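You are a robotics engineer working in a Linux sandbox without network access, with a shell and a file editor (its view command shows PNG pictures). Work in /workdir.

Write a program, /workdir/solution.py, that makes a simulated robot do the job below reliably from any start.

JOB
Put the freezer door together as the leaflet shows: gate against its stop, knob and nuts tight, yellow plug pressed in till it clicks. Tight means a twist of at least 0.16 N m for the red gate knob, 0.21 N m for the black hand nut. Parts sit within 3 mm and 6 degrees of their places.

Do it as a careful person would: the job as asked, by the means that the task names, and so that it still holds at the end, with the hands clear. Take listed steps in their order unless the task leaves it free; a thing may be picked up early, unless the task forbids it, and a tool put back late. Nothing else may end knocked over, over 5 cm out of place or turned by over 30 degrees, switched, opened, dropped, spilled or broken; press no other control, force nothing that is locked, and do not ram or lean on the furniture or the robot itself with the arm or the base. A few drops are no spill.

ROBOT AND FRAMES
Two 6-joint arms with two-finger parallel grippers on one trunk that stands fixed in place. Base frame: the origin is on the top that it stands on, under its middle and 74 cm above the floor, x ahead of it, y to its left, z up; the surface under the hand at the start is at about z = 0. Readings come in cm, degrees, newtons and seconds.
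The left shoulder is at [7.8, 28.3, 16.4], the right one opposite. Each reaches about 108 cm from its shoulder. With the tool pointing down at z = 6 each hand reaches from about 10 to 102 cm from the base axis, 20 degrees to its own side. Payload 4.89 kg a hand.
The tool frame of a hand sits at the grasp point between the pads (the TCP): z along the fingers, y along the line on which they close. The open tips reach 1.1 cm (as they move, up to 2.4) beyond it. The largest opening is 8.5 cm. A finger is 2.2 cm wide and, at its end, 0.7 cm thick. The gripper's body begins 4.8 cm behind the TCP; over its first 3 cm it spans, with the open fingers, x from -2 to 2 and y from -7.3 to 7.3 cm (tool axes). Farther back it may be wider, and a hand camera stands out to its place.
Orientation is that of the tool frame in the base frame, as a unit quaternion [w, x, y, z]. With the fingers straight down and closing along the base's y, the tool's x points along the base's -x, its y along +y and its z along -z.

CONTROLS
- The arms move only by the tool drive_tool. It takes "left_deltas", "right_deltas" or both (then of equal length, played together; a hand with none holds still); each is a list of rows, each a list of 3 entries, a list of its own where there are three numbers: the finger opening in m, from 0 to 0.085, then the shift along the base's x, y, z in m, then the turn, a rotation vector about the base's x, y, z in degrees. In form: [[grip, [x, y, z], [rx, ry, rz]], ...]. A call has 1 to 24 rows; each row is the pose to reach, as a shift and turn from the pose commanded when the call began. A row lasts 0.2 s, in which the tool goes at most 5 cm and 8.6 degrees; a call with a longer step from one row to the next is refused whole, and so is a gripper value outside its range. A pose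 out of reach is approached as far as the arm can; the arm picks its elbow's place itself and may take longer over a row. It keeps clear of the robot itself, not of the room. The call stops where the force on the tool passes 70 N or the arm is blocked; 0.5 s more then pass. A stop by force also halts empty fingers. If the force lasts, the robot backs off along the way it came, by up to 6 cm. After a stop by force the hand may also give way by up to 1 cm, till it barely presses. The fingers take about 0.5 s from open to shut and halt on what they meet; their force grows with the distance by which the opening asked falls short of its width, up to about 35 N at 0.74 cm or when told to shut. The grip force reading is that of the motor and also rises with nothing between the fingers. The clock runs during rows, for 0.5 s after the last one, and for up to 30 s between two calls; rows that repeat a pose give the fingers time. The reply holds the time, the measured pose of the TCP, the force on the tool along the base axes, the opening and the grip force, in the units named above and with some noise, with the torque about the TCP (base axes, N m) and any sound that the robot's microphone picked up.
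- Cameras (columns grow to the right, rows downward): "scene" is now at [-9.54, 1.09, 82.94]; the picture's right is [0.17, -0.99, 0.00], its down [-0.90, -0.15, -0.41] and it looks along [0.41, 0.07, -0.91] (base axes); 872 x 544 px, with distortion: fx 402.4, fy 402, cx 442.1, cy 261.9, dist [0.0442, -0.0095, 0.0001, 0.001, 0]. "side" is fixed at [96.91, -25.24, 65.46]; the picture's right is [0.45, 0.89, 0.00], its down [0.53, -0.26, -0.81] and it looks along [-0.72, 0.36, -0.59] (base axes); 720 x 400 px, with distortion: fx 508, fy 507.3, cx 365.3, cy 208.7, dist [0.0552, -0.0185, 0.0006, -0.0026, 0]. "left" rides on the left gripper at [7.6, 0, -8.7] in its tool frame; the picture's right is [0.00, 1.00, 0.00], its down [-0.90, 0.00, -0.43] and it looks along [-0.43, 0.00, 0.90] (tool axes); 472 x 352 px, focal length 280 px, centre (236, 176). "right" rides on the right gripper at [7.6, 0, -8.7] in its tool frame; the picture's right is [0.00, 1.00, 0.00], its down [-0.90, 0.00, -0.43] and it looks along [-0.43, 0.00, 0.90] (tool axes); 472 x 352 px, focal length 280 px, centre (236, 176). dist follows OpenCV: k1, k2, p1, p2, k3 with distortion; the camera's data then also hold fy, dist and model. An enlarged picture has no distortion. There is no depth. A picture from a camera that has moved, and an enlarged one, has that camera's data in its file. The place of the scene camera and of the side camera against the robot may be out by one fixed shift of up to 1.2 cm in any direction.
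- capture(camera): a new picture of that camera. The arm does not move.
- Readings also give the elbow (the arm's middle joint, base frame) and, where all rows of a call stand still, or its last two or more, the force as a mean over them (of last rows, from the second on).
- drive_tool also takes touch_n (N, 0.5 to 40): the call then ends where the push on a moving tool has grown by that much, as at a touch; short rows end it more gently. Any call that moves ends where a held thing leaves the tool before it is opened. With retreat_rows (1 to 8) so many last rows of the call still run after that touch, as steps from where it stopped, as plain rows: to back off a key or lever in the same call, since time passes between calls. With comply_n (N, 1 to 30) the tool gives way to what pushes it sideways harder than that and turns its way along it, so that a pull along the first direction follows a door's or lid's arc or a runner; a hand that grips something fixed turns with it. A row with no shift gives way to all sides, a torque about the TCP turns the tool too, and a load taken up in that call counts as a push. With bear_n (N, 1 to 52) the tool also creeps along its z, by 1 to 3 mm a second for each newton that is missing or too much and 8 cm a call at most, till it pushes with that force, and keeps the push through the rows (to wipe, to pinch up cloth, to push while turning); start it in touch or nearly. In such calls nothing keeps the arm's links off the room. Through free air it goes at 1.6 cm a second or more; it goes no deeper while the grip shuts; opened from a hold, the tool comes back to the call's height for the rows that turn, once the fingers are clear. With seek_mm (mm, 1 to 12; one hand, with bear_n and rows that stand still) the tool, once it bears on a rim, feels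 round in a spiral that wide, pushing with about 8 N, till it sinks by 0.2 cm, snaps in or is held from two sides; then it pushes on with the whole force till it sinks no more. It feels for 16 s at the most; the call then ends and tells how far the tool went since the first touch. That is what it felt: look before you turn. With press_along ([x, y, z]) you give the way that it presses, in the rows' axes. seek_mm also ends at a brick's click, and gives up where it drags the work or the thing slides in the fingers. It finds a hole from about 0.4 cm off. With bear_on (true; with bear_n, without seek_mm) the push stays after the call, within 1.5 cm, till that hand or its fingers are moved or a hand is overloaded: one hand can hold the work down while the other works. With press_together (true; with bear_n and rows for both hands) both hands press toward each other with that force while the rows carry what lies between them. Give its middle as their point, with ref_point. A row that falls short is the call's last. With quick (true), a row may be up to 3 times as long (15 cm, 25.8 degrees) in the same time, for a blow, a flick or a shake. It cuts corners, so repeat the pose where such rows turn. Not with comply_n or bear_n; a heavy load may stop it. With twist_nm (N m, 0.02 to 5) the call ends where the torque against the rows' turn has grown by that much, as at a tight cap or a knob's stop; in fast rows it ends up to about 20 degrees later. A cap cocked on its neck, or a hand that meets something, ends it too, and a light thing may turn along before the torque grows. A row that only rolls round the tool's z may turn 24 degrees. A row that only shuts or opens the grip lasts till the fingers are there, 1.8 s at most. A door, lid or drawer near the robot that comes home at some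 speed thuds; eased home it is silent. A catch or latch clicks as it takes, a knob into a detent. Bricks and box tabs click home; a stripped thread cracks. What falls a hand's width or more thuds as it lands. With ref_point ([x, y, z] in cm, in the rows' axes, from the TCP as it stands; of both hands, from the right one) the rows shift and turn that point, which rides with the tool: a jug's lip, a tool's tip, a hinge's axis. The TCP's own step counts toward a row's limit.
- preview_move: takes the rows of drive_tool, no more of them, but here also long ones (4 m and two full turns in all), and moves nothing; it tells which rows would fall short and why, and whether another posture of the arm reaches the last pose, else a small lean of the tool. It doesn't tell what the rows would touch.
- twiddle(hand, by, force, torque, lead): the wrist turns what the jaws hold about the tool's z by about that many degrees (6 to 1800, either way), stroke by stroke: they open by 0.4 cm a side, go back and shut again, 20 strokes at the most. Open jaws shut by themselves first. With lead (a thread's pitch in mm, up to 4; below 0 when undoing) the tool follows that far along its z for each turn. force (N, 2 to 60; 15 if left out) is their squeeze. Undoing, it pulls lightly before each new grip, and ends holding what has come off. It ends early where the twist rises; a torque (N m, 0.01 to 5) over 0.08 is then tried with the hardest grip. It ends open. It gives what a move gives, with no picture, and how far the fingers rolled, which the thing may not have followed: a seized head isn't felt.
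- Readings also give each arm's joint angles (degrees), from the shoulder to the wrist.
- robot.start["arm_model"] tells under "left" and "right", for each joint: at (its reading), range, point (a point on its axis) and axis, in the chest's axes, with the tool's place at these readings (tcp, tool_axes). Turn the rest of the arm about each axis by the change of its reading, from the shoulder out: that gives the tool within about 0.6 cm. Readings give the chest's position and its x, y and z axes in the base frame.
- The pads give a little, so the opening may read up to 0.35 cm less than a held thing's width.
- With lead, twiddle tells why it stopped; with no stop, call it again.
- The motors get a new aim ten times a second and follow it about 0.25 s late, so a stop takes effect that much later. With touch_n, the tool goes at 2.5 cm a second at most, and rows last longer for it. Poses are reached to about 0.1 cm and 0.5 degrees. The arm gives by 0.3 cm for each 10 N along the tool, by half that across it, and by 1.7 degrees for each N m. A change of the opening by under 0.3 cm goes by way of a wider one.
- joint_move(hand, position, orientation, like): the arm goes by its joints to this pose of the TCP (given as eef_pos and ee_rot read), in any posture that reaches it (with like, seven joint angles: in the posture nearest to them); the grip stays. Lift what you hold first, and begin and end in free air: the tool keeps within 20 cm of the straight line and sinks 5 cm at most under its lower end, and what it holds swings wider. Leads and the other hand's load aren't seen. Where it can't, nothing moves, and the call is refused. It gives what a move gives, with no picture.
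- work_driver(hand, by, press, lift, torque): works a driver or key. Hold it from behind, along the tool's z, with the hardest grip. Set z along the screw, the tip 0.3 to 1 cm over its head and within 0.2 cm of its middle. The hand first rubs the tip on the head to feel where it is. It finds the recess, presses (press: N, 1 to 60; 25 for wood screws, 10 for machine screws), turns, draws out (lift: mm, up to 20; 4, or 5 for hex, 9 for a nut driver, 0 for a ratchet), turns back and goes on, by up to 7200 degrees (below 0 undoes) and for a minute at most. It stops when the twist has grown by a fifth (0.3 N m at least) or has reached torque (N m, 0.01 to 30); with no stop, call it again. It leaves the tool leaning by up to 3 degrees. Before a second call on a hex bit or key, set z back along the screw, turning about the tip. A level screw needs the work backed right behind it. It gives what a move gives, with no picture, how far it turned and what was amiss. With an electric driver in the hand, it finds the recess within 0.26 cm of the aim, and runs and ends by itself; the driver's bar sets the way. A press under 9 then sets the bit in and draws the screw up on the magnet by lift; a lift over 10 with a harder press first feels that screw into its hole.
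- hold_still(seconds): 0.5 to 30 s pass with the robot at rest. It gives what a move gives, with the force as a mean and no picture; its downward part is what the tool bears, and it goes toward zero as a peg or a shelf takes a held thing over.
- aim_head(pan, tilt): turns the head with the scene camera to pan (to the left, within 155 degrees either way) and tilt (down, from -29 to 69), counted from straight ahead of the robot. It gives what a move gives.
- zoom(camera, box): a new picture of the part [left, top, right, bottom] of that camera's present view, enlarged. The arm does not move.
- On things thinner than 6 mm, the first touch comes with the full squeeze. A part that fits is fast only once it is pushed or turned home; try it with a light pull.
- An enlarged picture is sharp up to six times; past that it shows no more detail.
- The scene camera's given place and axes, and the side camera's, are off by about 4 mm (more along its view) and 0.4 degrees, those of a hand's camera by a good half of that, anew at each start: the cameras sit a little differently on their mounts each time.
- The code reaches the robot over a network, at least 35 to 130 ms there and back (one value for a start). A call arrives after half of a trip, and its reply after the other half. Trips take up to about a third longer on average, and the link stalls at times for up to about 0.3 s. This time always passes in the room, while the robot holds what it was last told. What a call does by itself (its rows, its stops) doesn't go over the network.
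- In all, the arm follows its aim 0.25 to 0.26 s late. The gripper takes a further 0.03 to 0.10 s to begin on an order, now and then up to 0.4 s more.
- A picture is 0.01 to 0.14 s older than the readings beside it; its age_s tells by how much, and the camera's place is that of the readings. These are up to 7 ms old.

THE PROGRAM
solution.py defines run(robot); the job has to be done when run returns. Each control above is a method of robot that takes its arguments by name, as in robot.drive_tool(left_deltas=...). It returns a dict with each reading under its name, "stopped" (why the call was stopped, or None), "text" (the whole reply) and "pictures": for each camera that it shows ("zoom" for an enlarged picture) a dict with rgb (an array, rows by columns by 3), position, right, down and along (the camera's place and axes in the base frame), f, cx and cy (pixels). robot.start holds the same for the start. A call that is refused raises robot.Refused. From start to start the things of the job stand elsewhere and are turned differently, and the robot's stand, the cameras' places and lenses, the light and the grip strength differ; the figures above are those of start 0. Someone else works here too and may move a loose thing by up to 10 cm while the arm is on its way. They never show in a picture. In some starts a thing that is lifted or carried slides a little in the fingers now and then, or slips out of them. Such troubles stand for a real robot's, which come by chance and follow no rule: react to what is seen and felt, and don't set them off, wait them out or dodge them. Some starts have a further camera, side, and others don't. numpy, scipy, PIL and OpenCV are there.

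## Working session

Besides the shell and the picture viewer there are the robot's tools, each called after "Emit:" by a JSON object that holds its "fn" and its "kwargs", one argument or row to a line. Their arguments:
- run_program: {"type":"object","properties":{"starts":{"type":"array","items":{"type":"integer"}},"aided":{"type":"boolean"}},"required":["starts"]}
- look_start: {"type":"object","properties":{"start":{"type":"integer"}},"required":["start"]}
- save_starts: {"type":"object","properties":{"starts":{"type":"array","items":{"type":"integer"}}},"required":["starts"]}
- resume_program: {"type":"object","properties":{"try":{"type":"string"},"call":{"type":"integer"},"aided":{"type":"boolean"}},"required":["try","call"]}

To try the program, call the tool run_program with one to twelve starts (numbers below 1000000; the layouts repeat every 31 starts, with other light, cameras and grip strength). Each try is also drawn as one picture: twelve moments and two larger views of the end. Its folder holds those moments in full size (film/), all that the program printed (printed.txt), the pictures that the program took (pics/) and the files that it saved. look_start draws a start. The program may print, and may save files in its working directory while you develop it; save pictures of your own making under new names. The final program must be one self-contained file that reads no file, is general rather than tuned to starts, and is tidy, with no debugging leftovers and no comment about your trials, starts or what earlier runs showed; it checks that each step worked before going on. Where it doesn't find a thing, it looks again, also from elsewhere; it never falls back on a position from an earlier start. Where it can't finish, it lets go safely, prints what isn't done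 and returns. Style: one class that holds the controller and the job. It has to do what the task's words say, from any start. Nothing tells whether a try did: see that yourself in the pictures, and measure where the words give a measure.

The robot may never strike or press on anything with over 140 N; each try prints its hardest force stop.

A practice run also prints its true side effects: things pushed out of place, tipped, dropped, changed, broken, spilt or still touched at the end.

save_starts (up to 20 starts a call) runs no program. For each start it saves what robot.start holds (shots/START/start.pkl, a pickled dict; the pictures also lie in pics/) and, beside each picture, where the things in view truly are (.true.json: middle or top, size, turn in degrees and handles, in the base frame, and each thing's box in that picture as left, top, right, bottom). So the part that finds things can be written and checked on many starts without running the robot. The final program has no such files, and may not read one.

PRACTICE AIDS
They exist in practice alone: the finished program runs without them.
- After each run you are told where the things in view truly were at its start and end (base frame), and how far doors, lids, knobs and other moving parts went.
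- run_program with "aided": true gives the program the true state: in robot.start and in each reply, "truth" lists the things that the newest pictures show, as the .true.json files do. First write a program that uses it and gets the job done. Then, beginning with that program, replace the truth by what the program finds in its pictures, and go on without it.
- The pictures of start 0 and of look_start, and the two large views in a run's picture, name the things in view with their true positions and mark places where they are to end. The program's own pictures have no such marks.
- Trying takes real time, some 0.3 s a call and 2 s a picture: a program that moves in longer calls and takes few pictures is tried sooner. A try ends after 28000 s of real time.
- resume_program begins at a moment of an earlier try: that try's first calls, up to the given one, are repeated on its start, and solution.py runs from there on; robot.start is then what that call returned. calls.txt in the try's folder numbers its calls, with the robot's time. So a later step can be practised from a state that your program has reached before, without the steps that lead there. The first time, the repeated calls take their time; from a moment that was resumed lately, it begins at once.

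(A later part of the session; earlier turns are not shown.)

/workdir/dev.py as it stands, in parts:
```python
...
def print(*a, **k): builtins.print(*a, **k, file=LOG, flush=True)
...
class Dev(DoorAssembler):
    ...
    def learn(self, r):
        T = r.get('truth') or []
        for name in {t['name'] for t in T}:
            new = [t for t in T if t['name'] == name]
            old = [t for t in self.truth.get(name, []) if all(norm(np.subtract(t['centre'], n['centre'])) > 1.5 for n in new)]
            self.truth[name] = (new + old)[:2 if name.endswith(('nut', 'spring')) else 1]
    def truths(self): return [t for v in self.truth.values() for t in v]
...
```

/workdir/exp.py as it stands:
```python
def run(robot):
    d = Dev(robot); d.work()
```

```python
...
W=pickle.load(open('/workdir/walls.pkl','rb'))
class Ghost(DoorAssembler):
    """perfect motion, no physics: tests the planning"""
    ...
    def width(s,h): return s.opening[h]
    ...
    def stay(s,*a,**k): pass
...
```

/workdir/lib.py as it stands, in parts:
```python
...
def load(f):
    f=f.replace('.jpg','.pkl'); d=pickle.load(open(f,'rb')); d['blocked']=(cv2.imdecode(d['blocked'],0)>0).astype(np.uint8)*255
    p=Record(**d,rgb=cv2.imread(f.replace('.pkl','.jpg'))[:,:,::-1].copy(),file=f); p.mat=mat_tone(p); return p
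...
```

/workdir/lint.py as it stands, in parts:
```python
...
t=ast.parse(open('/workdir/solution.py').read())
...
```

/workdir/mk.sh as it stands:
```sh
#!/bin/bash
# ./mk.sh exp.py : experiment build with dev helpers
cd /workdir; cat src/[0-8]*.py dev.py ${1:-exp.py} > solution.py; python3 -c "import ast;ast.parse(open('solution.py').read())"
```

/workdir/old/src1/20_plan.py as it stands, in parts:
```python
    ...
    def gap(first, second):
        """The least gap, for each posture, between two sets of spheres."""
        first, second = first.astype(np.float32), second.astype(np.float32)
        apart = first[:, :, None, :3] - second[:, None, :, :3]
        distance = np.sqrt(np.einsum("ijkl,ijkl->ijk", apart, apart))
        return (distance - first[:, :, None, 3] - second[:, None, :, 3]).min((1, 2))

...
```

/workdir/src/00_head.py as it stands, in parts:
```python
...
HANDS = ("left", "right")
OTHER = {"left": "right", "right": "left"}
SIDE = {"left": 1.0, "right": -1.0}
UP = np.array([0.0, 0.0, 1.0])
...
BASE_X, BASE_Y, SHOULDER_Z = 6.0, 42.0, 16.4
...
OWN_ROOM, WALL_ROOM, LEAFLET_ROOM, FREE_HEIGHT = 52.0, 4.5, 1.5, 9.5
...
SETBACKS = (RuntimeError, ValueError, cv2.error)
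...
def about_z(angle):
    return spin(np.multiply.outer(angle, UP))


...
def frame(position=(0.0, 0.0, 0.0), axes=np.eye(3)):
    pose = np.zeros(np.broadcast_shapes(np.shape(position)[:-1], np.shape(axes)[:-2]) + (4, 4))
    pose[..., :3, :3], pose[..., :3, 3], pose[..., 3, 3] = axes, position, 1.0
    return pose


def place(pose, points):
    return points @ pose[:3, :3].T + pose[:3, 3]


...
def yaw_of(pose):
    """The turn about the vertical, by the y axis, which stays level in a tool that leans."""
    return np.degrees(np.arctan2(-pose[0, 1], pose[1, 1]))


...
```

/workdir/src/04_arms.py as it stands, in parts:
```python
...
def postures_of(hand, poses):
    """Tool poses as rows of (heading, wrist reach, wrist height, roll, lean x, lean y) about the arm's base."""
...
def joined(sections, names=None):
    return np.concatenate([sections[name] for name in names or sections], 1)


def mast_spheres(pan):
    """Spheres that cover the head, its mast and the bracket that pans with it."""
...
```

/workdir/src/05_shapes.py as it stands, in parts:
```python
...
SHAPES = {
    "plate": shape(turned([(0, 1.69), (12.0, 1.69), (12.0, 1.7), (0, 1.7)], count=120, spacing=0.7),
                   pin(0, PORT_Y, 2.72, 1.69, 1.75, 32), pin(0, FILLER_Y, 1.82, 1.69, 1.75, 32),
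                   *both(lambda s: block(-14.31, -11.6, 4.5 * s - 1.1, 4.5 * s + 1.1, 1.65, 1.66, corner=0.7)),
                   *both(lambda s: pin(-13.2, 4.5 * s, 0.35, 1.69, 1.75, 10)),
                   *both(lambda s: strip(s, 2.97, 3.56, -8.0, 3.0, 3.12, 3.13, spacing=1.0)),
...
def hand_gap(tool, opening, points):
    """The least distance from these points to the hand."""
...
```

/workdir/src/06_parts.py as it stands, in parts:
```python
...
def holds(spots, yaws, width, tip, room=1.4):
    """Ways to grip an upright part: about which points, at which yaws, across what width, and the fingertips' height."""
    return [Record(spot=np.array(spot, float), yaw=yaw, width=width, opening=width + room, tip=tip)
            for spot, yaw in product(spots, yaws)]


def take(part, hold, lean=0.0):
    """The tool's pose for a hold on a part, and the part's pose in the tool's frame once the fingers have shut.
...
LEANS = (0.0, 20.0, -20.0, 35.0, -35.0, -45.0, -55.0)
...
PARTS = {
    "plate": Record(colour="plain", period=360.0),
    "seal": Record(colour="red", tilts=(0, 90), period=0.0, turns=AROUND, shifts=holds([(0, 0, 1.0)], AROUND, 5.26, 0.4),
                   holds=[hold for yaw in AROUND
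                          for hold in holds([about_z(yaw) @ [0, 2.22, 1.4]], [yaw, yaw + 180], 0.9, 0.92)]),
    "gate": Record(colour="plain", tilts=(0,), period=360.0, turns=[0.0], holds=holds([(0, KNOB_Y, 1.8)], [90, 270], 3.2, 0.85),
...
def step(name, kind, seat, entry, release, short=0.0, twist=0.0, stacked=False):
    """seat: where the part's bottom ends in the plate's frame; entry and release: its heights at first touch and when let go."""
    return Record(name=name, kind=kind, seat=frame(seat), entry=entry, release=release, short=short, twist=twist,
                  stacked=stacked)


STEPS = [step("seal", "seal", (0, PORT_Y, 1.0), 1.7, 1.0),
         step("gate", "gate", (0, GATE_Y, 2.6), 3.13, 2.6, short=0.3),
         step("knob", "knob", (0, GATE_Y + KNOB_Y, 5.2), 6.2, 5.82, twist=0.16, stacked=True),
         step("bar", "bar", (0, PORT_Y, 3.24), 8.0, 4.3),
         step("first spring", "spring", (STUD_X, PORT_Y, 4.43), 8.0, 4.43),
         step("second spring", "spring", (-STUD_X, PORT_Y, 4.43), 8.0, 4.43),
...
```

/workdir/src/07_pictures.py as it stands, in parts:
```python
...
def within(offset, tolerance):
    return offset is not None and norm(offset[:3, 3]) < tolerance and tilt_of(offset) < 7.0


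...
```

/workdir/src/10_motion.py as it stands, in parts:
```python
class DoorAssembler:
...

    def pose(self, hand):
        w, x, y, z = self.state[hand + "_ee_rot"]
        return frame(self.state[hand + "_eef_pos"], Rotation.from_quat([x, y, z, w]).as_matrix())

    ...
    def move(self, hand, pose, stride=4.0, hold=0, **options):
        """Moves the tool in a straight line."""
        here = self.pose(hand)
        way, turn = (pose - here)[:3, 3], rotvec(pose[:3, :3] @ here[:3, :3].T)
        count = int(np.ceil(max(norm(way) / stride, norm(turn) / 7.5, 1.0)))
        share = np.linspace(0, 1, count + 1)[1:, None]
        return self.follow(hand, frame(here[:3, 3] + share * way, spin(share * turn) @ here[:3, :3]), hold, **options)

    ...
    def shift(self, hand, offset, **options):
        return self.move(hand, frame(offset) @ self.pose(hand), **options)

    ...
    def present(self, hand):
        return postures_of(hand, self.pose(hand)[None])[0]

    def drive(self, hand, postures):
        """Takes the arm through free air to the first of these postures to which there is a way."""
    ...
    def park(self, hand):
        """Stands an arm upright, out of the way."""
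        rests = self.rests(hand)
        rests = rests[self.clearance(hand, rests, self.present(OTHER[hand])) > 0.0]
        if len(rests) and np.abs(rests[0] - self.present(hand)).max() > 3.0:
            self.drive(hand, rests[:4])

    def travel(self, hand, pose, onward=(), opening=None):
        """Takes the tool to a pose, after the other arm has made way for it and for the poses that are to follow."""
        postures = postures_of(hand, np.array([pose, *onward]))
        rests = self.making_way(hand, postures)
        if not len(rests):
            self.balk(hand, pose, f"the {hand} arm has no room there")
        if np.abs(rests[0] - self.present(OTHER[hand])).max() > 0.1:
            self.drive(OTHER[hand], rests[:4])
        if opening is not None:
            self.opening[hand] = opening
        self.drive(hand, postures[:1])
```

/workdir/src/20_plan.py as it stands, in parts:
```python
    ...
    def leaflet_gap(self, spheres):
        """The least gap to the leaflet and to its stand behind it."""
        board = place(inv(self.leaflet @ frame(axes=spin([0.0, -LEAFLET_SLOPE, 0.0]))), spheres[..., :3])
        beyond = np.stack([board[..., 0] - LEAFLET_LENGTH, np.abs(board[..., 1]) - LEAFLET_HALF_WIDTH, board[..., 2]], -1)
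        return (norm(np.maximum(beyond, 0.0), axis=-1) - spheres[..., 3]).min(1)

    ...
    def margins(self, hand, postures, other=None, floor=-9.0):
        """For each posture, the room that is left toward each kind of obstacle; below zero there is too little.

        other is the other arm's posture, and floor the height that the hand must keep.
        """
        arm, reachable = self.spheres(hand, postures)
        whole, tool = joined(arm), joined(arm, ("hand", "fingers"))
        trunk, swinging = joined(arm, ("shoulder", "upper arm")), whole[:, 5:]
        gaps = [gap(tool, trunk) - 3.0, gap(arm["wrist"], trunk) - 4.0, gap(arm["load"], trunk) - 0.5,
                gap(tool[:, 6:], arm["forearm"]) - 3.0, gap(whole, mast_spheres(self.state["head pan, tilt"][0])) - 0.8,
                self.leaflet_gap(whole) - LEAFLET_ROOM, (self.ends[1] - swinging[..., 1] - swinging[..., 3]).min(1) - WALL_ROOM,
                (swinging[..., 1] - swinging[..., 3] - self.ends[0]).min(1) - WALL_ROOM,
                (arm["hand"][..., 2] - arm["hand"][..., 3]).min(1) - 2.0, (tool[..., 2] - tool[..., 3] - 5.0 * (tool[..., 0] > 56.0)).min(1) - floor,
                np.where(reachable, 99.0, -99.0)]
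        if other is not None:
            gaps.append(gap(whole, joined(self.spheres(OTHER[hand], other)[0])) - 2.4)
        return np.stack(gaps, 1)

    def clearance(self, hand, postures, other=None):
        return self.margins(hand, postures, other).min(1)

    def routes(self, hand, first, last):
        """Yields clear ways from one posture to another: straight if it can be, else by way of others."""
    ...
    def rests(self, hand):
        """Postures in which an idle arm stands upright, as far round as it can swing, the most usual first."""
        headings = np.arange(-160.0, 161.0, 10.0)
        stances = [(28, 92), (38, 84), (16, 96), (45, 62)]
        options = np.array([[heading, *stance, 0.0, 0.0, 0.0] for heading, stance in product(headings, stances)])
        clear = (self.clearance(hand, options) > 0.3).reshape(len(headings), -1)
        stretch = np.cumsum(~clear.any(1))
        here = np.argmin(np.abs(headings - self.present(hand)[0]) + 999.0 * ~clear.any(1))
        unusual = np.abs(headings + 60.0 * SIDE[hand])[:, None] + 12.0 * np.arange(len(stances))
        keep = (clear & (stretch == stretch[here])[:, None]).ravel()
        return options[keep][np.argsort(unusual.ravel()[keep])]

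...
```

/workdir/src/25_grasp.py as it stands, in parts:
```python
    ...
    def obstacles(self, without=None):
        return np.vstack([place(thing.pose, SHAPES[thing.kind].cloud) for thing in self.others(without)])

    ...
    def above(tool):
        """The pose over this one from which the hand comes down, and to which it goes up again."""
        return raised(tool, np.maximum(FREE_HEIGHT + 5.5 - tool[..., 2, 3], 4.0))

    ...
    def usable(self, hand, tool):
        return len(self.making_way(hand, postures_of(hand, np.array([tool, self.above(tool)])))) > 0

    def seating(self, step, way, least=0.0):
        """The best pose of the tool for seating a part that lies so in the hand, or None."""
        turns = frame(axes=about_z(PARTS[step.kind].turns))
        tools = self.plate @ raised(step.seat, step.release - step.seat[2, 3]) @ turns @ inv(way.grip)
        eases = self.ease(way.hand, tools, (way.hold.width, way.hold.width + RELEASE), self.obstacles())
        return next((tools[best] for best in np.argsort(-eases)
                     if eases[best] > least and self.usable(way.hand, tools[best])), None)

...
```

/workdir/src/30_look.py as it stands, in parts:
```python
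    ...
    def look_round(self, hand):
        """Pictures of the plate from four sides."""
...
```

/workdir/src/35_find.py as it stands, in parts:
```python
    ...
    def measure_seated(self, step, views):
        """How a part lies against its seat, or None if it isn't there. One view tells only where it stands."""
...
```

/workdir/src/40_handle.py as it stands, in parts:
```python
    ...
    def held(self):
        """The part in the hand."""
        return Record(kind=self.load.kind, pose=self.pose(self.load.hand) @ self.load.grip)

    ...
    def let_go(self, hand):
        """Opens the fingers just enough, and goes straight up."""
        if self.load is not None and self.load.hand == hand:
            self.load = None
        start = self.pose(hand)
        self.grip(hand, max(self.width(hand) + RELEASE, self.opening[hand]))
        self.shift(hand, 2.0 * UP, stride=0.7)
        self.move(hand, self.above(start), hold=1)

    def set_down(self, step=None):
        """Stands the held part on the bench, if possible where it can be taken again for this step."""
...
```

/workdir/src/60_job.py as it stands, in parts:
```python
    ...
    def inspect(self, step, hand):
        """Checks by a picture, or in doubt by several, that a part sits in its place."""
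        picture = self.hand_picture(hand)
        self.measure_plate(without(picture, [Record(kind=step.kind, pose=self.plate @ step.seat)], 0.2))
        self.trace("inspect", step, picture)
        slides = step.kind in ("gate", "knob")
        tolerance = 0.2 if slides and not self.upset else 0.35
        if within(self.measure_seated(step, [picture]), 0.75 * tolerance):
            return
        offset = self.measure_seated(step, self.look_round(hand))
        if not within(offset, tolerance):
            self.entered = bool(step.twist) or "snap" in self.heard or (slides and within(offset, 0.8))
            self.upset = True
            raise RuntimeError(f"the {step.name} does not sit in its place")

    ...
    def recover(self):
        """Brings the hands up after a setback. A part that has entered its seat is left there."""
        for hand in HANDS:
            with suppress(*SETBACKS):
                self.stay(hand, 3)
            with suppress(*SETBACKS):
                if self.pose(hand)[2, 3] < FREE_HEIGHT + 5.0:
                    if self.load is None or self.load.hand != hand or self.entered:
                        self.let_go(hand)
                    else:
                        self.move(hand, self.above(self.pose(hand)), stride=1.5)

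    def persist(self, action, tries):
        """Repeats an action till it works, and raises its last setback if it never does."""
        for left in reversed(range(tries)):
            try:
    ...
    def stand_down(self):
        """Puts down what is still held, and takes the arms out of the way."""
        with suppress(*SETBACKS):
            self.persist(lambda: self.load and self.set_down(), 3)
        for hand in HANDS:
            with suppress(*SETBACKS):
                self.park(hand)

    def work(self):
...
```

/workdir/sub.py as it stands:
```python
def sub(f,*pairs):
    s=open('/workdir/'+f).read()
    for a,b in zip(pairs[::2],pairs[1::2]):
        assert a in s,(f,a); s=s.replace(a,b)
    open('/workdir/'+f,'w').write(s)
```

```bash
cd /workdir && cp -r src old/src_c6a && cat sub.py && cat > e1.py <<'EOF'
from sub import sub
sub('src/20_plan.py',
'''        trunk, swinging = joined(arm, ("shoulder", "upper arm")), whole[:, 5:]
        gaps = [gap(tool, trunk) - 3.0, gap(arm["wrist"], trunk) - 4.0, gap(arm["load"], trunk) - 0.5,
                gap(tool[:, 6:], arm["forearm"]) - 3.0, gap(whole, mast_spheres(self.state["head pan, tilt"][0])) - 0.8,
                self.leaflet_gap(whole) - LEAFLET_ROOM, (self.ends[1] - swinging[..., 1] - swinging[..., 3]).min(1) - WALL_ROOM,
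                (swinging[..., 1] - swinging[..., 3] - self.ends[0]).min(1) - WALL_ROOM,
                (arm["hand"][..., 2] - arm["hand"][..., 3]).min(1) - 2.0, (tool[..., 2] - tool[..., 3] - 5.0 * (tool[..., 0] > 56.0)).min(1) - floor,
                np.where(reachable, 99.0, -99.0)]
''',
'''        trunk, swinging = joined(arm, ("shoulder", "upper arm")), whole[:, 5:]
        gaps = [gap(tool, trunk) - 3.0,
                gap(arm["wrist"], trunk) - 4.0,
                gap(arm["load"], trunk) - 0.5,
                gap(tool[:, 6:], arm["forearm"]) - 3.0,
                gap(arm["fingers"], np.array([[[BASE_X, -BASE_Y * SIDE[hand], 0.0, 7.5]]])) - 4.6,
                gap(whole, mast_spheres(self.state["head pan, tilt"][0])) - 0.8,
                self.leaflet_gap(whole) - LEAFLET_ROOM,
                (self.ends[1] - swinging[..., 1] - swinging[..., 3]).min(1) - WALL_ROOM,
                (swinging[..., 1] - swinging[..., 3] - self.ends[0]).min(1) - WALL_ROOM,
                (arm["hand"][..., 2] - arm["hand"][..., 3]).min(1) - 2.0,
                (tool[..., 2] - tool[..., 3] - 5.0 * (tool[..., 0] > 56.0)).min(1) - floor,
                np.where(reachable, 99.0, -99.0)]
''',
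'''        """Postures in which an idle arm stands upright, as far round as it can swing, the most usual first."""
        headings = np.arange(-160.0, 161.0, 10.0)
        stances = [(28, 92), (38, 84), (16, 96), (45, 62)]
''',
'''        """Postures in which an arm can wait, upright unless it holds a part, the most usual first."""
        headings = np.arange(-160.0, 161.0, 10.0)
        stances = [(42, 44), (36, 50), (50, 44)] if self.holds(hand) else [(28, 92), (38, 84), (16, 96), (45, 62)]
''',
'if self.load is not None and self.load.hand == hand:', 'if self.holds(hand):')
sub('src/10_motion.py',
'''    def pose(self, hand):
''','''    def holds(self, hand):
        return self.load is not None and self.load.hand == hand

    def pose(self, hand):
''','"""Stands an arm upright, out of the way."""','"""Takes an arm out of the way."""',
'''        if np.abs(rests[0] - self.present(OTHER[hand])).max() > 0.1:
            self.drive(OTHER[hand], rests[:4])
        if opening''','''        self.give_way(OTHER[hand], rests)
        if opening''',
'''    def travel(self''','''    def give_way(self, hand, rests):
        """Takes an idle arm to the best of these postures, after the other has drawn back if it has to."""
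        if np.abs(rests[0] - self.present(hand)).max() > 0.1:
            if next(self.routes(hand, self.present(hand), rests[0]), None) is None:
                self.park(OTHER[hand])
            self.drive(hand, rests[:4])

    def travel(self''')
sub('src/40_handle.py','if self.load is not None and self.load.hand == hand:','if self.holds(hand):')
sub('src/60_job.py','if self.load is None or self.load.hand != hand or self.entered:','if self.entered or not self.holds(hand):',
'''                        self.move(hand, self.above(self.pose(hand)), stride=1.5)
''','''                        self.move(hand, self.above(self.pose(hand)), stride=1.5)
        for hand in 2 * HANDS if len(self.balked) > 1 else ():
            with suppress(*SETBACKS):
                self.park(hand)
''',
'''            self.persist(lambda: self.load and self.set_down(), 3)
        for hand in HANDS:
            with suppress(*SETBACKS):
                self.park(hand)
''','''            self.persist(lambda: self.load and self.set_down(), 4)
        for hand in 2 * HANDS:
            with suppress(*SETBACKS):
                if self.holds(hand):
                    self.shift(hand, -self.pose(hand)[2, 3] * UP, stride=0.4, touch_n=3.0)
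                    self.let_go(hand)
                self.park(hand)
''',
'''        slides = step.kind in ("gate", "knob")
        tolerance = 0.2 if slides and not self.upset else 0.35
        if within(self.measure_seated(step, [picture]), 0.75 * tolerance):
            return
        offset = self.measure_seated(step, self.look_round(hand))
        if not within(offset, tolerance):
''','''        slides = step.kind in ("gate", "knob")
        short = 0.2 if slides and not self.upset else 0.35
        offset = self.measure_seated(step, [picture])
        if within(offset, 0.26) and offset[1, 3] < 0.75 * short:
            return
        offset = self.measure_seated(step, self.look_round(hand))
        if not (within(offset, 0.35) and offset[1, 3] < short):
''')
EOF
python3 e1.py && ./mk.sh && ./py lint.py; (./py ghost.py - 0 1 2 3 4 5 6 7 8 9 10 > g1.txt 2>&1 &) ; ./py ghost.py - 11 12 13 14 15 16 17 18 19 20 > g2.txt 2>&1; sleep 5; cat g1.txt g2.txt
```

```text
def sub(f,*pairs):
    s=open('/workdir/'+f).read()
    for a,b in zip(pairs[::2],pairs[1::2]):
        assert a in s,(f,a); s=s.replace(a,b)
    open('/workdir/'+f,'w').write(s)
{'pick', 'survey', 'balk', 'call', 'assemble', 'trace', '__init__', 'scene_picture', 'hand_picture'}
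DoorAssembler clash set() undefined set()
Dev clash set() undefined set()
{'loose', 'load', 'plate', 'leaflet'}
unknown set() unused {'run'}
0 [-52.  80.] r r l l l l l l l l r l rows 511 wall4.8 6s
1 [-67.  63.] l r l l r-35 l r l r l r r rows 616 wall4.6 7s
2 [-65.  66.] r-35 r r r-35 r r l r-35 r r r r r r r-35 r rows 641 wall4.1 13s
3 [-71.  61.] r r l r-35 l r r-35 r l l l l r rows 594 wall5.0 7s
4 [-62.  70.] l l-20 r r l l r l l l r r rows 591 wall6.1 5s
5 [-66.  65.] r r l l l r-45 l l r l r r rows 513 wall4.9 6s
6 [-66.  67.] l r l l-20 l r r l r r r r rows 534 wall7.4 6s
7 [-61.  69.] l l l r l l l r l-55 r r r rows 546 wall4.7 6s
8 [-68.  65.] l r l l r l r r l r r rows 539 wall5.1 5s
9 [-72.  61.] l-35 l r l l r l r l l r r rows 583 wall5.0 9s
10 [-62.  70.] l l r l r r r r r l r rows 525 wall6.7 7s
11 [-72.  59.] l r r l l l r r r r-20 l r rows 567 wall4.8 8s
12 [-71.  60.] r r l l l r-35 r l r l r r rows 576 wall4.6 7s
13 [-72.  59.] r r r l r l l l l l r-45 l r rows 574 wall5.6 8s
14 [-78.  55.] l-35 r l r l l l r-20 l r r r r rows 608 wall-1.9 10s
15 [-62.  70.] r l l r r-35 r l r-45 l l l l r rows 554 wall4.6 7s
16 [-57.  74.] l r r r r r l r l l r rows 525 wall4.5 5s
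17 [-61.  70.] r l l l l r r l l r r rows 483 wall5.0 5s
18 [-66.  64.] r r35 r l <bar : the bar is not in sight> r r l l l l-20 l r rows 553 wall7.3 8s
19 [-61.  69.] r l-35 r r l r r r-45 l r-45 l l l-20 l r rows 743 wall4.8 11s
20 [-67.  66.] l r r l r r r l r l l r rows 576 wall4.8 6s
```

```bash
cd /workdir && grep -A3 "PICK bar" runs/031_start18/log.txt | cut -c1-200 | grep -v PREVIEW; cat > t_p.py <<'EOF'
from ghost import *
g=Ghost(18)
for h in HANDS: g.park(h)
g.ends=W[18].copy()
part=[p for p in g.loose if p.kind=='bar'][0]; print(part.pose[:3,3],yaw_of(part.pose))
pts=g.obstacles(without=part)
for hand,hold,lean in product(HANDS,PARTS['bar'].holds+PARTS['bar'].shifts,LEANS):
    way=take(part,hold,lean)
    if way is None: continue
    m=g.margins(hand,postures_of(hand,np.array([way.tool,g.above(way.tool)]))).min(0)
    if m.min()>-3: print(hand,hold.spot,hold.yaw,lean,m.argmin(),m.min().round(1),'self%.2f'%hand_gap(inv(way.grip),hold.opening,SHAPES['bar'].cloud),'obst%.2f'%hand_gap(way.tool,hold.opening,pts),g.usable(hand,way.tool))
EOF
./py t_p.py
```

```text
 246 PICK bar left lean0 w2.2 tilt0 shift
   BALK the left hand can't get down to the bar [  7.09 -27.93   2.61] at [  7.   -27.92  15.04] [-0.6  1.2 -0.2] left joints allow a turn about the tool's z of: [20.0, -110.0]

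--
 256 PICK bar left lean0 w2.2 tilt0 shift
   BALK the left hand can't get down to the bar [  7.09 -27.95   2.61] at [  7.1  -27.91  15.04] [ 0.2 -0.6  0.3] left joints allow a turn about the tool's z of: [280.0, -60.0]

--
 264 PICK bar left lean20 w2.2 tilt0 shift
 270 gripped a0.84 [ 0.03  0.01 -0.01] g37 err[-0.    0.03 -0.  ] yaw0 tilt0
 283 look    s0.91 a1.00 v1.00 [ 20.93 -41.92] err[ 0.03 -0.02  0.  ] yaw0 tilt0
 283 PICK bar left lean0 w2.2 tilt0 
 289 gripped a0.77 [ 0.02 -0.04  0.  ] g37 err[-0.02  0.01  0.  ] yaw0 tilt0
 294 load    [z 0.01 a0.80] a0.92 v0.81 d [0.   0.02 0.02] [ 0.04 -0.27 -0.3 ] w 2.18 err[0.01 0.05 0.02] yaw0 tilt1
 294 plate   a0.95 v0.30 moved [-0.06  0.06] -0.02
[  4.1 -29.8   0. ] 31.999999999999993
left [0.  0.  0.9] 0 -20.0 4 -2.8 self0.71 obst7.75 False
left [0.  0.  0.9] 0 -35.0 4 -2.5 self0.71 obst4.80 False
left [0.  0.  0.9] 0 -45.0 4 -2.3 self0.71 obst2.85 False
left [0.  0.  0.9] 0 -55.0 4 -2.0 self0.71 obst0.91 False
left [0.  0.  0.9] 180 20.0 4 -2.8 self0.71 obst5.59 False
left [0.  0.  0.9] 180 35.0 4 -2.5 self0.71 obst2.49 False
left [3.5 0.  0.8] 0 0.0 4 -1.1 self0.71 obst8.41 False
left [3.5 0.  0.8] 0 20.0 4 -1.5 self0.71 obst9.00 False
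left [3.5 0.  0.8] 0 -20.0 4 -0.8 self0.71 obst6.10 False
left [3.5 0.  0.8] 0 35.0 4 -2.1 self0.71 obst9.00 False
left [3.5 0.  0.8] 0 -35.0 4 -0.5 self0.71 obst3.58 False
left [3.5 0.  0.8] 0 -45.0 4 -0.2 self0.71 obst1.76 False
left [3.5 0.  0.8] 0 -55.0 9 -0.4 self0.71 obst-0.09 False
left [3.5 0.  0.8] 180 0.0 4 -1.1 self0.71 obst8.41 False
left [3.5 0.  0.8] 180 20.0 4 -0.8 self0.71 obst4.84 False
left [3.5 0.  0.8] 180 -20.0 4 -1.5 self0.71 obst9.00 False
left [3.5 0.  0.8] 180 35.0 4 -0.5 self0.71 obst2.24 False
left [3.5 0.  0.8] 180 -35.0 4 -2.1 self0.71 obst9.00 False
left [3.5 0.  0.8] 180 -45.0 4 -2.6 self0.71 obst9.00 False
right [3.5 0.  0.8] 0 -35.0 0 -2.8 self0.71 obst3.58 False
right [3.5 0.  0.8] 0 -45.0 0 -1.3 self0.71 obst1.76 False
right [3.5 0.  0.8] 0 -55.0 0 -0.8 self0.71 obst-0.09 False
```

```bash
cd /workdir && cat > e1.py <<'EOF'
from sub import sub
sub('src/20_plan.py',
'''        gaps = [gap(tool, trunk) - 3.0,''','''        foot = gap(arm["fingers"], np.array([[[BASE_X, -BASE_Y * SIDE[hand], 0.0, 7.5]]])) - 4.6
        gaps = [gap(tool, trunk) - 3.0,''',
'''                gap(arm["fingers"], np.array([[[BASE_X, -BASE_Y * SIDE[hand], 0.0, 7.5]]])) - 4.6,
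''','''                np.maximum(foot, 0.25 + 0.1 * foot),
''')
EOF
python3 e1.py; (./py ghost.py 1 0 1 2 3 4 5 6 7 8 9 10 > g1.txt 2>&1; ./py ghost.py 2 0 1 2 3 4 5 6 7 8 9 10 >> g1.txt 2>&1 ) & (./py ghost.py - 18 > g2.txt 2>&1;  ./py ghost.py 1 11 12 13 14 15 16 17 18 19 20 >> g2.txt 2>&1; ./py ghost.py 2 11 12 13 14 15 16 17 18 19 20 >> g2.txt 2>&1); wait; head -1 g2.txt; cat g1.txt g2.txt | grep -E "<|FAIL|roll|views|Error"; cat g1.txt g2.txt | wc -l; cat exp_drop.py
```

```text
18 [-66.  64.] r r35 r l l l r r l l l l-20 l r rows 632 wall5.7 11s
43
class Drop(Dev):
    saving=False
    def keep(self,p,cam,**k): return super().keep(p,cam,**k) if self.saving or cam=='scene' else p
    def trace(self,what,*a):
        if what in('dropped','TROUBLE'): super().trace(what,*a)
def run(robot):
    d=Drop(robot); d.survey(); rng=np.random.default_rng(int(abs(d.plate[0,3]*1000)))
    order=[STEPS[i] for i in rng.permutation([0,1,2,3,4,6,8,9,10])[:7]]
    for st in order:
        try:
            d.tag=st.kind; d.fetch(st); h=d.load.hand
            tool=d.seating(st,h,d.load.hold,d.load.grip,-9)[0]
            if tool is None: tool=frame((d.plate@st.seat)[:3,3]+3*UP,tool_axes(0.))
            u=rng.random()
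            off=rng.normal(size=3)*[.3,.3,0] if u<.3 else d.plate[:3,3]-(tool@d.load.grip)[:3,3]*[1,1,0]+about_z(rng.uniform(0,360))[:,0]*13*np.sqrt(rng.random())
            d.travel(h,d.above(frame(off)@tool)); d.load=None; d.grip(h,8.5); d.call('hold_still',seconds=1.5)
            d.saving=True; d.look_round(h); d.saving=False
            print(st.kind,d.count,[(place(inv(d.plate),np.array(t['centre'])).round(1),t['tilt']) for t in d.truths() if t['name'].endswith(st.kind)])
        except RuntimeError as e:
            d.trace('TROUBLE',st.name,e); d.recover(); d.saving=False
            if d.load is not None: break
```

```bash
cd /workdir && cat > exp_drop.py <<'EOF'
class Drop(Dev):
    """forces drops (dev only)"""
    plan_ = None
    def line_up(self, step):
        if self.plan_ is None:
            self.rng = np.random.default_rng(int(abs(self.robot.start['left_eef_pos'][0] * 1000) + abs(self.plate[0, 3]) // 1 + SEED))
            self.plan_ = {STEPS[i].name for i in self.rng.permutation(11)[:NDROP]}; print('DROP plan', self.plan_)
        if step.name in self.plan_:
            self.plan_.discard(step.name); h = self.load.hand; tool = self.seating(step, self.load, -0.9); u = self.rng.random()
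            if tool is not None:
                at = (tool @ self.load.grip)[:3, 3]
                if u < .2: off = self.rng.normal(size=3) * [.2, .2, 0]
                else: off = (self.plate[:3, 3] - at) * [1, 1, 0] + about_z(self.rng.uniform(0, 360))[:, 0] * 15 * np.sqrt(self.rng.random())
                self.travel(h, self.above(frame(off) @ tool)); p = place(inv(self.plate), self.held().pose[:3, 3])
                self.robot.drive_tool(**{h + '_deltas': [[min(self.width(h) + 2.5, 8.5) / 100, [0, 0, 0], [0, 0, 0]]] * 3})
                r = self.robot.hold_still(seconds=1.5)
                r = self.robot.capture(camera=h); self.learn(r); self.learn(self.robot.capture(camera='scene'))
                print('DROP', step.name, 'from', p, 'to', [(place(inv(self.plate), np.array(t['centre'])).round(1), t['tilt']) for t in self.truths() if t['name'].endswith(step.kind)])
                self.stay(h, 5)
        return super().line_up(step)
SEED, NDROP = 0, 4
def run(robot):
    Drop(robot).work()
EOF
./mk.sh exp_drop.py && ./py lint.py | tail -4
```

```text
Dev clash set() undefined set()
Drop clash set() undefined {'learn', 'truths'}
{'load', 'leaflet', 'loose', 'plate'}
unknown set() unused {'run'}
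```

Emit:
{"fn": "run_program", "kwargs": {
  "starts": [2,1,3,4,5,6,8,9],
  "aided": true
}}

```text
start 2: the program ran to its end; ended at 1148 s after 734 calls; force stops 0; side effects: none; picture: runs/034_start2/film.png
truly, at the start (base frame, cm): round steel door plate middle [29.5, 3.6, 4.0], turned -2.0 degrees; red port seal middle [7.2, -26.1, 0.8], turned -17.0 degrees; white slide gate middle [36.6, -19.0, 1.8], turned 169.0 degrees; pressure bar middle [3.6, 26.8, 0.6], turned -166.0 degrees; gate spring middle [9.2, 1.1, 1.0], turned 133.0 degrees; gate spring middle [22.2, 26.4, 1.0], turned -176.0 degrees; steel chute middle [29.9, -29.3, 2.5], turned -2.0 degrees; steel filler neck middle [25.1, 43.4, 2.4], turned 53.0 degrees; black hand nut middle [31.2, 31.0, 0.9], turned -150.0 degrees; black hand nut middle [15.9, 25.2, 0.9], turned -6.0 degrees; red gate knob middle [-0.4, -15.2, 1.5], turned -63.0 degrees; yellow filler plug middle [8.0, 7.4, 1.4], turned -165.0 degrees
truly, at the end (base frame, cm): round steel door plate middle [29.5, 3.5, 4.0], turned -3.0 degrees; red port seal middle [30.5, -1.4, 1.8], turned 3.0 degrees; white slide gate middle [30.5, 0.0, 4.4], turned -3.0 degrees; pressure bar middle [30.4, -1.4, 3.8], turned -2.0 degrees; gate spring middle [35.7, -1.5, 5.4], turned 41.0 degrees; gate spring middle [25.1, -1.1, 5.4], turned 150.0 degrees; steel chute middle [30.3, -6.3, 4.2], turned -3.0 degrees; steel filler neck middle [31.1, 11.7, 3.5], turned 164.0 degrees; black hand nut middle [25.2, -1.1, 7.3], turned -168.0 degrees; black hand nut middle [35.8, -1.6, 7.3], turned -64.0 degrees; red gate knob middle [30.7, 3.2, 6.7], turned -34.0 degrees; yellow filler plug middle [31.1, 11.7, 6.6],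 turned -140.0 degrees

start 1: the program ran to its end; ended at 2327 s after 2123 calls; force stops 0; side effects: none; picture: runs/034_start1/film.png
truly, at the start (base frame, cm): round steel door plate middle [30.5, -2.2, 4.0], turned -89.0 degrees; red port seal middle [41.6, 25.6, 0.8], turned -80.0 degrees; white slide gate middle [13.8, 26.9, 1.8], turned -132.0 degrees; pressure bar middle [7.1, -14.6, 0.6], turned -31.0 degrees; gate spring middle [12.4, 1.1, 1.0], turned 95.0 degrees; gate spring middle [43.4, -23.8, 1.0], turned -105.0 degrees; steel chute middle [40.3, 39.4, 2.5], turned 0.0 degrees; steel filler neck middle [50.2, -28.1, 2.4], turned 166.0 degrees; black hand nut middle [19.4, -36.7, 0.9], turned -51.0 degrees; black hand nut middle [42.6, -40.1, 0.9], turned -87.0 degrees; red gate knob middle [36.5, 14.8, 1.5], turned -125.0 degrees; yellow filler plug middle [36.1, -21.3, 1.4], turned 52.0 degrees; door leaflet middle [63.1, -2.5, 13.3], turned -90.0 degrees; glove carton middle [68.0, 46.0, 6.0], turned -95.0 degrees
truly, at the end (base frame, cm): round steel door plate middle [30.5, -2.3, 4.0], turned -89.0 degrees; red port seal middle [25.7, -3.5, 1.8], turned -168.0 degrees; white slide gate middle [27.1, -3.5, 4.4], turned -90.0 degrees; pressure bar middle [25.6, -3.5, 3.8], turned 91.0 degrees; gate spring middle [25.8, -8.8, 5.4], turned 95.0 degrees; gate spring middle [25.6, 1.8, 5.4], turned -45.0 degrees; steel chute middle [40.3, 39.4, 2.5], turned 0.0 degrees; steel filler neck middle [50.2, -28.1, 2.4], turned 166.0 degrees; black hand nut middle [32.1, -21.3, 1.6], turned 172.0 degrees; black hand nut middle [25.8, -8.9, 7.3], turned -57.0 degrees; red gate knob middle [30.3, -3.5, 6.7], turned -120.0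 degrees; yellow filler plug middle [36.4, -21.3, 1.4], turned 50.0 degrees

start 3: the program ran to its end; ended at 1959 s after 1294 calls; force stops 0; side effects: none; picture: runs/034_start3/film.png
truly, at the start (base frame, cm): round steel door plate middle [29.6, -6.1, 4.0], turned -95.0 degrees; red port seal middle [26.2, 34.3, 0.8], turned 86.0 degrees; white slide gate middle [9.7, 26.7, 1.8], turned 152.0 degrees; pressure bar middle [16.3, -35.4, 0.6], turned -102.0 degrees; gate spring middle [42.0, -25.8, 1.0], turned -110.0 degrees; gate spring middle [12.6, 0.8, 1.0], turned -107.0 degrees; steel chute middle [37.2, 24.5, 2.5], turned 7.0 degrees; steel filler neck middle [1.5, -27.6, 2.4], turned -53.0 degrees; black hand nut middle [23.2, -43.6, 0.9], turned 121.0 degrees; black hand nut middle [29.6, -42.2, 0.9], turned 95.0 degrees; red gate knob middle [31.5, 18.8, 1.5], turned -51.0 degrees; yellow filler plug middle [38.5, -36.2, 1.4], turned -82.0 degrees; door leaflet middle [57.7, -15.0, 13.3], turned -93.0 degrees
truly, at the end (base frame, cm): round steel door plate middle [29.6, -6.1, 4.0], turned -95.0 degrees; red port seal middle [24.7, -6.8, 1.8], turned 111.0 degrees; white slide gate middle [26.0, -6.9, 4.4], turned -95.0 degrees; pressure bar middle [24.7, -6.8, 3.8], turned -95.0 degrees; gate spring middle [25.1, -1.5, 5.4], turned -55.0 degrees; gate spring middle [24.2, -12.1, 5.4], turned -114.0 degrees; steel chute middle [19.8, -6.4, 4.2], turned -95.0 degrees; steel filler neck middle [37.7, -8.0, 3.5], turned 87.0 degrees; black hand nut middle [24.2, -12.1, 7.3], turned 86.0 degrees; black hand nut middle [25.2, -1.5, 7.3], turned 85.0 degrees; red gate knob middle [29.2, -7.2, 6.7], turned -58.0 degrees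; yellow filler plug middle [37.7, -8.0, 6.6], turned -57.0 degrees

start 4: the program ran to its end; ended at 1294 s after 1058 calls; force stops 0; side effects: none; picture: runs/034_start4/film.png
truly, at the start (base frame, cm): round steel door plate middle [24.4, 2.1, 4.0], turned 179.0 degrees; red port seal middle [43.5, 18.6, 0.8], turned -100.0 degrees; white slide gate middle [21.2, 40.8, 1.8], turned 63.0 degrees; pressure bar middle [24.4, -33.2, 0.6], turned 6.0 degrees; gate spring middle [11.4, -13.0, 1.0], turned -143.0 degrees; gate spring middle [44.7, 0.1, 1.0], turned 42.0 degrees; steel chute middle [42.3, 36.7, 2.5], turned -149.0 degrees; steel filler neck middle [45.2, -20.3, 2.4], turned -42.0 degrees; black hand nut middle [14.8, -24.9, 0.9], turned -172.0 degrees; black hand nut middle [23.2, -23.4, 0.9], turned -96.0 degrees; red gate knob middle [20.0, 21.4, 1.5], turned -123.0 degrees; yellow filler plug middle [28.4, -16.0, 1.4], turned 68.0 degrees; door leaflet middle [62.3, 4.7, 13.3], turned -95.0 degrees
truly, at the end (base frame, cm): round steel door plate middle [24.4, 2.1, 4.0], turned 179.0 degrees; red port seal middle [23.3, 6.9, 1.8], turned 80.0 degrees; white slide gate middle [23.2, 5.4, 4.4], turned 179.0 degrees; pressure bar middle [24.4, -33.2, 0.6], turned 6.0 degrees; gate spring middle [11.4, -13.0, 1.0], turned -143.0 degrees; gate spring middle [44.7, 0.1, 1.0], turned 42.0 degrees; steel chute middle [42.3, 36.7, 2.5], turned -149.0 degrees; steel filler neck middle [45.2, -20.3, 2.4], turned -42.0 degrees; black hand nut middle [14.8, -24.9, 0.9], turned -172.0 degrees; black hand nut middle [23.2, -23.4, 0.9], turned -96.0 degrees; red gate knob middle [20.0, 21.4, 1.5], turned -123.0 degrees;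 yellow filler plug middle [28.4, -16.0, 1.4], turned 68.0 degrees

start 5: the program ran to its end; ended at 2701 s after 2325 calls; force stops 0; side effects: none; picture: runs/034_start5/film.png
truly, at the start (base frame, cm): round steel door plate middle [30.5, -0.7, 4.0], turned 9.0 degrees; red port seal middle [16.0, 20.9, 0.8], turned -50.0 degrees; white slide gate middle [27.8, 34.7, 1.8], turned -59.0 degrees; pressure bar middle [19.3, -23.3, 0.6], turned -92.0 degrees; gate spring middle [9.6, -21.3, 1.0], turned 117.0 degrees; gate spring middle [7.3, -30.1, 1.0], turned 24.0 degrees; steel chute middle [50.9, 17.5, 2.5], turned -133.0 degrees; steel filler neck middle [30.9, -22.6, 2.4], turned 140.0 degrees; black hand nut middle [31.1, -33.0, 0.9], turned 99.0 degrees; black hand nut middle [40.1, -36.5, 0.9], turned -97.0 degrees; red gate knob middle [31.9, 17.3, 1.5], turned -94.0 degrees; yellow filler plug middle [45.1, -25.0, 1.4], turned -140.0 degrees; door leaflet middle [62.3, -11.4, 13.3], turned -90.0 degrees
truly, at the end (base frame, cm): round steel door plate middle [30.5, -0.7, 4.0], turned 9.0 degrees; red port seal middle [32.4, -5.2, 1.8], turned 88.0 degrees; white slide gate middle [32.2, -3.8, 4.4], turned 8.0 degrees; pressure bar middle [32.5, -5.1, 3.8], turned 9.0 degrees; gate spring middle [27.3, -6.1, 5.4], turned -178.0 degrees; gate spring middle [37.6, -4.4, 5.4], turned 30.0 degrees; steel chute middle [50.9, 17.5, 2.5], turned -133.0 degrees; steel filler neck middle [30.9, -22.6, 2.4], turned 140.0 degrees; black hand nut middle [40.5, -3.4, 2.9], turned -164.0 degrees; black hand nut middle [37.7, -4.4, 7.3], turned -89.0 degrees; red gate knob middle [31.8, -0.6, 6.7], turned -109.0 degrees; yellow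 filler plug middle [45.1, -25.0, 1.4], turned -140.0 degrees

start 6: the program ran to its end; ended at 4501 s after 2700 calls; force stops 0; side effects: none; picture: runs/034_start6/film.png
truly, at the start (base frame, cm): round steel door plate middle [34.3, -4.0, 4.0], turned -86.0 degrees; red port seal middle [46.4, 20.6, 0.8], turned 86.0 degrees; white slide gate middle [19.4, 18.6, 1.8], turned 10.0 degrees; pressure bar middle [1.8, -13.3, 0.6], turned 118.0 degrees; gate spring middle [46.1, -24.8, 1.0], turned -126.0 degrees; gate spring middle [12.4, -9.8, 1.0], turned 77.0 degrees; steel chute middle [21.2, 36.7, 2.5], turned -10.0 degrees; steel filler neck middle [36.1, -37.4, 2.4], turned 171.0 degrees; black hand nut middle [24.6, -42.1, 0.9], turned 64.0 degrees; black hand nut middle [34.1, -29.4, 0.9], turned 150.0 degrees; red gate knob middle [30.9, 17.1, 1.5], turned 49.0 degrees; yellow filler plug middle [40.3, -22.5, 1.4], turned -10.0 degrees; door leaflet middle [63.8, -3.4, 13.3], turned -85.0 degrees; glove carton middle [68.0, 46.0, 6.0], turned -95.0 degrees
truly, at the end (base frame, cm): round steel door plate middle [34.3, -4.0, 4.0], turned -86.0 degrees; red port seal middle [29.6, -5.6, 1.8], turned 155.0 degrees; white slide gate middle [31.0, -5.4, 4.4], turned -87.0 degrees; pressure bar middle [29.6, -5.4, 3.8], turned -86.0 degrees; gate spring middle [29.2, -0.2, 5.4], turned -63.0 degrees; gate spring middle [30.0, -10.7, 5.4], turned 50.0 degrees; steel chute middle [21.2, 36.7, 2.5], turned -10.0 degrees; steel filler neck middle [36.1, -37.4, 2.4], turned 171.0 degrees; black hand nut middle [30.0, -10.8, 7.3], turned 32.0 degrees; black hand nut middle [55.5, -32.4, 0.9], turned -151.0 degrees; red gate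 knob middle [34.2, -5.2, 6.7], turned 30.0 degrees; yellow filler plug middle [40.3, -22.5, 1.4], turned -10.0 degrees

start 8: the program ran to its end; ended at 1849 s after 1537 calls; force stops 0; side effects: none; picture: runs/034_start8/film.png
truly, at the start (base frame, cm): round steel door plate middle [29.2, 1.4, 4.0], turned -91.0 degrees; red port seal middle [49.2, 21.9, 0.8], turned -92.0 degrees; white slide gate middle [24.0, 26.0, 1.8], turned 67.0 degrees; pressure bar middle [14.0, -28.5, 0.6], turned 110.0 degrees; gate spring middle [29.8, -17.8, 1.0], turned 107.0 degrees; gate spring middle [21.7, -21.3, 1.0], turned 2.0 degrees; steel chute middle [44.6, 1.7, 2.5], turned -81.0 degrees; steel filler neck middle [44.8, -17.6, 2.4], turned -84.0 degrees; black hand nut middle [32.6, -25.6, 0.9], turned -31.0 degrees; black hand nut middle [43.1, -35.4, 0.9], turned -72.0 degrees; red gate knob middle [35.2, 20.7, 1.5], turned -33.0 degrees; yellow filler plug middle [34.1, -34.1, 1.4], turned -134.0 degrees; door leaflet middle [61.9, -9.4, 13.3], turned -83.0 degrees
truly, at the end (base frame, cm): round steel door plate middle [29.2, 1.4, 4.0], turned -91.0 degrees; red port seal middle [24.4, 0.5, 1.8], turned 11.0 degrees; white slide gate middle [25.7, 0.4, 4.4], turned -92.0 degrees; pressure bar middle [24.3, 0.4, 3.8], turned 88.0 degrees; gate spring middle [23.5, -8.1, 2.4], turned 45.0 degrees; gate spring middle [24.2, -4.9, 5.4], turned 1.0 degrees; steel chute middle [44.6, 1.7, 2.5], turned -81.0 degrees; steel filler neck middle [44.8, -17.6, 2.4], turned -84.0 degrees; black hand nut middle [32.6, -25.6, 0.9], turned -31.0 degrees; black hand nut middle [43.1, -35.4, 0.9], turned -72.0 degrees; red gate knob middle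 [28.9, 0.2, 6.7], turned -58.0 degrees; yellow filler plug middle [34.1, -34.1, 1.4], turned -134.0 degrees

start 9: the program ran to its end; ended at 2547 s after 2020 calls; force stops 0; side effects: none; picture: runs/034_start9/film.png
truly, at the start (base frame, cm): round steel door plate middle [30.0, -4.8, 4.0], turned -90.0 degrees; red port seal middle [9.4, -5.6, 0.8], turned -145.0 degrees; white slide gate middle [17.8, 17.2, 1.8], turned -65.0 degrees; pressure bar middle [23.7, -27.2, 0.6], turned 164.0 degrees; gate spring middle [40.5, -48.6, 1.0], turned 14.0 degrees; gate spring middle [23.8, -37.5, 1.0], turned 84.0 degrees; steel chute middle [33.3, 19.5, 2.5], turned -170.0 degrees; steel filler neck middle [46.9, -17.3, 2.4], turned -148.0 degrees; black hand nut middle [38.6, -35.6, 0.9], turned -66.0 degrees; black hand nut middle [32.2, -39.8, 0.9], turned 18.0 degrees; red gate knob middle [30.5, 12.5, 1.5], turned -89.0 degrees; yellow filler plug middle [38.5, -23.9, 1.4], turned -39.0 degrees; door leaflet middle [63.5, -6.5, 13.3], turned -90.0 degrees
truly, at the end (base frame, cm): round steel door plate middle [30.0, -4.8, 4.0], turned -90.0 degrees; red port seal middle [25.1, -6.0, 1.8], turned 60.0 degrees; white slide gate middle [26.9, -6.0, 4.4], turned -90.0 degrees; pressure bar middle [23.7, -27.2, 0.6], turned 164.0 degrees; gate spring middle [40.5, -48.6, 1.0], turned 14.0 degrees; gate spring middle [23.8, -37.5, 1.0], turned 84.0 degrees; steel chute middle [33.3, 19.5, 2.5], turned -170.0 degrees; steel filler neck middle [46.9, -17.3, 2.4], turned -148.0 degrees; black hand nut middle [38.6, -35.6, 0.9], turned -66.0 degrees; black hand nut middle [32.2, -39.8, 0.9], turned 18.0 degrees; red gate knob middle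 [30.5, 12.5, 1.5], turned -89.0 degrees; yellow filler plug middle [38.5, -23.9, 1.4], turned -39.0 degrees
```

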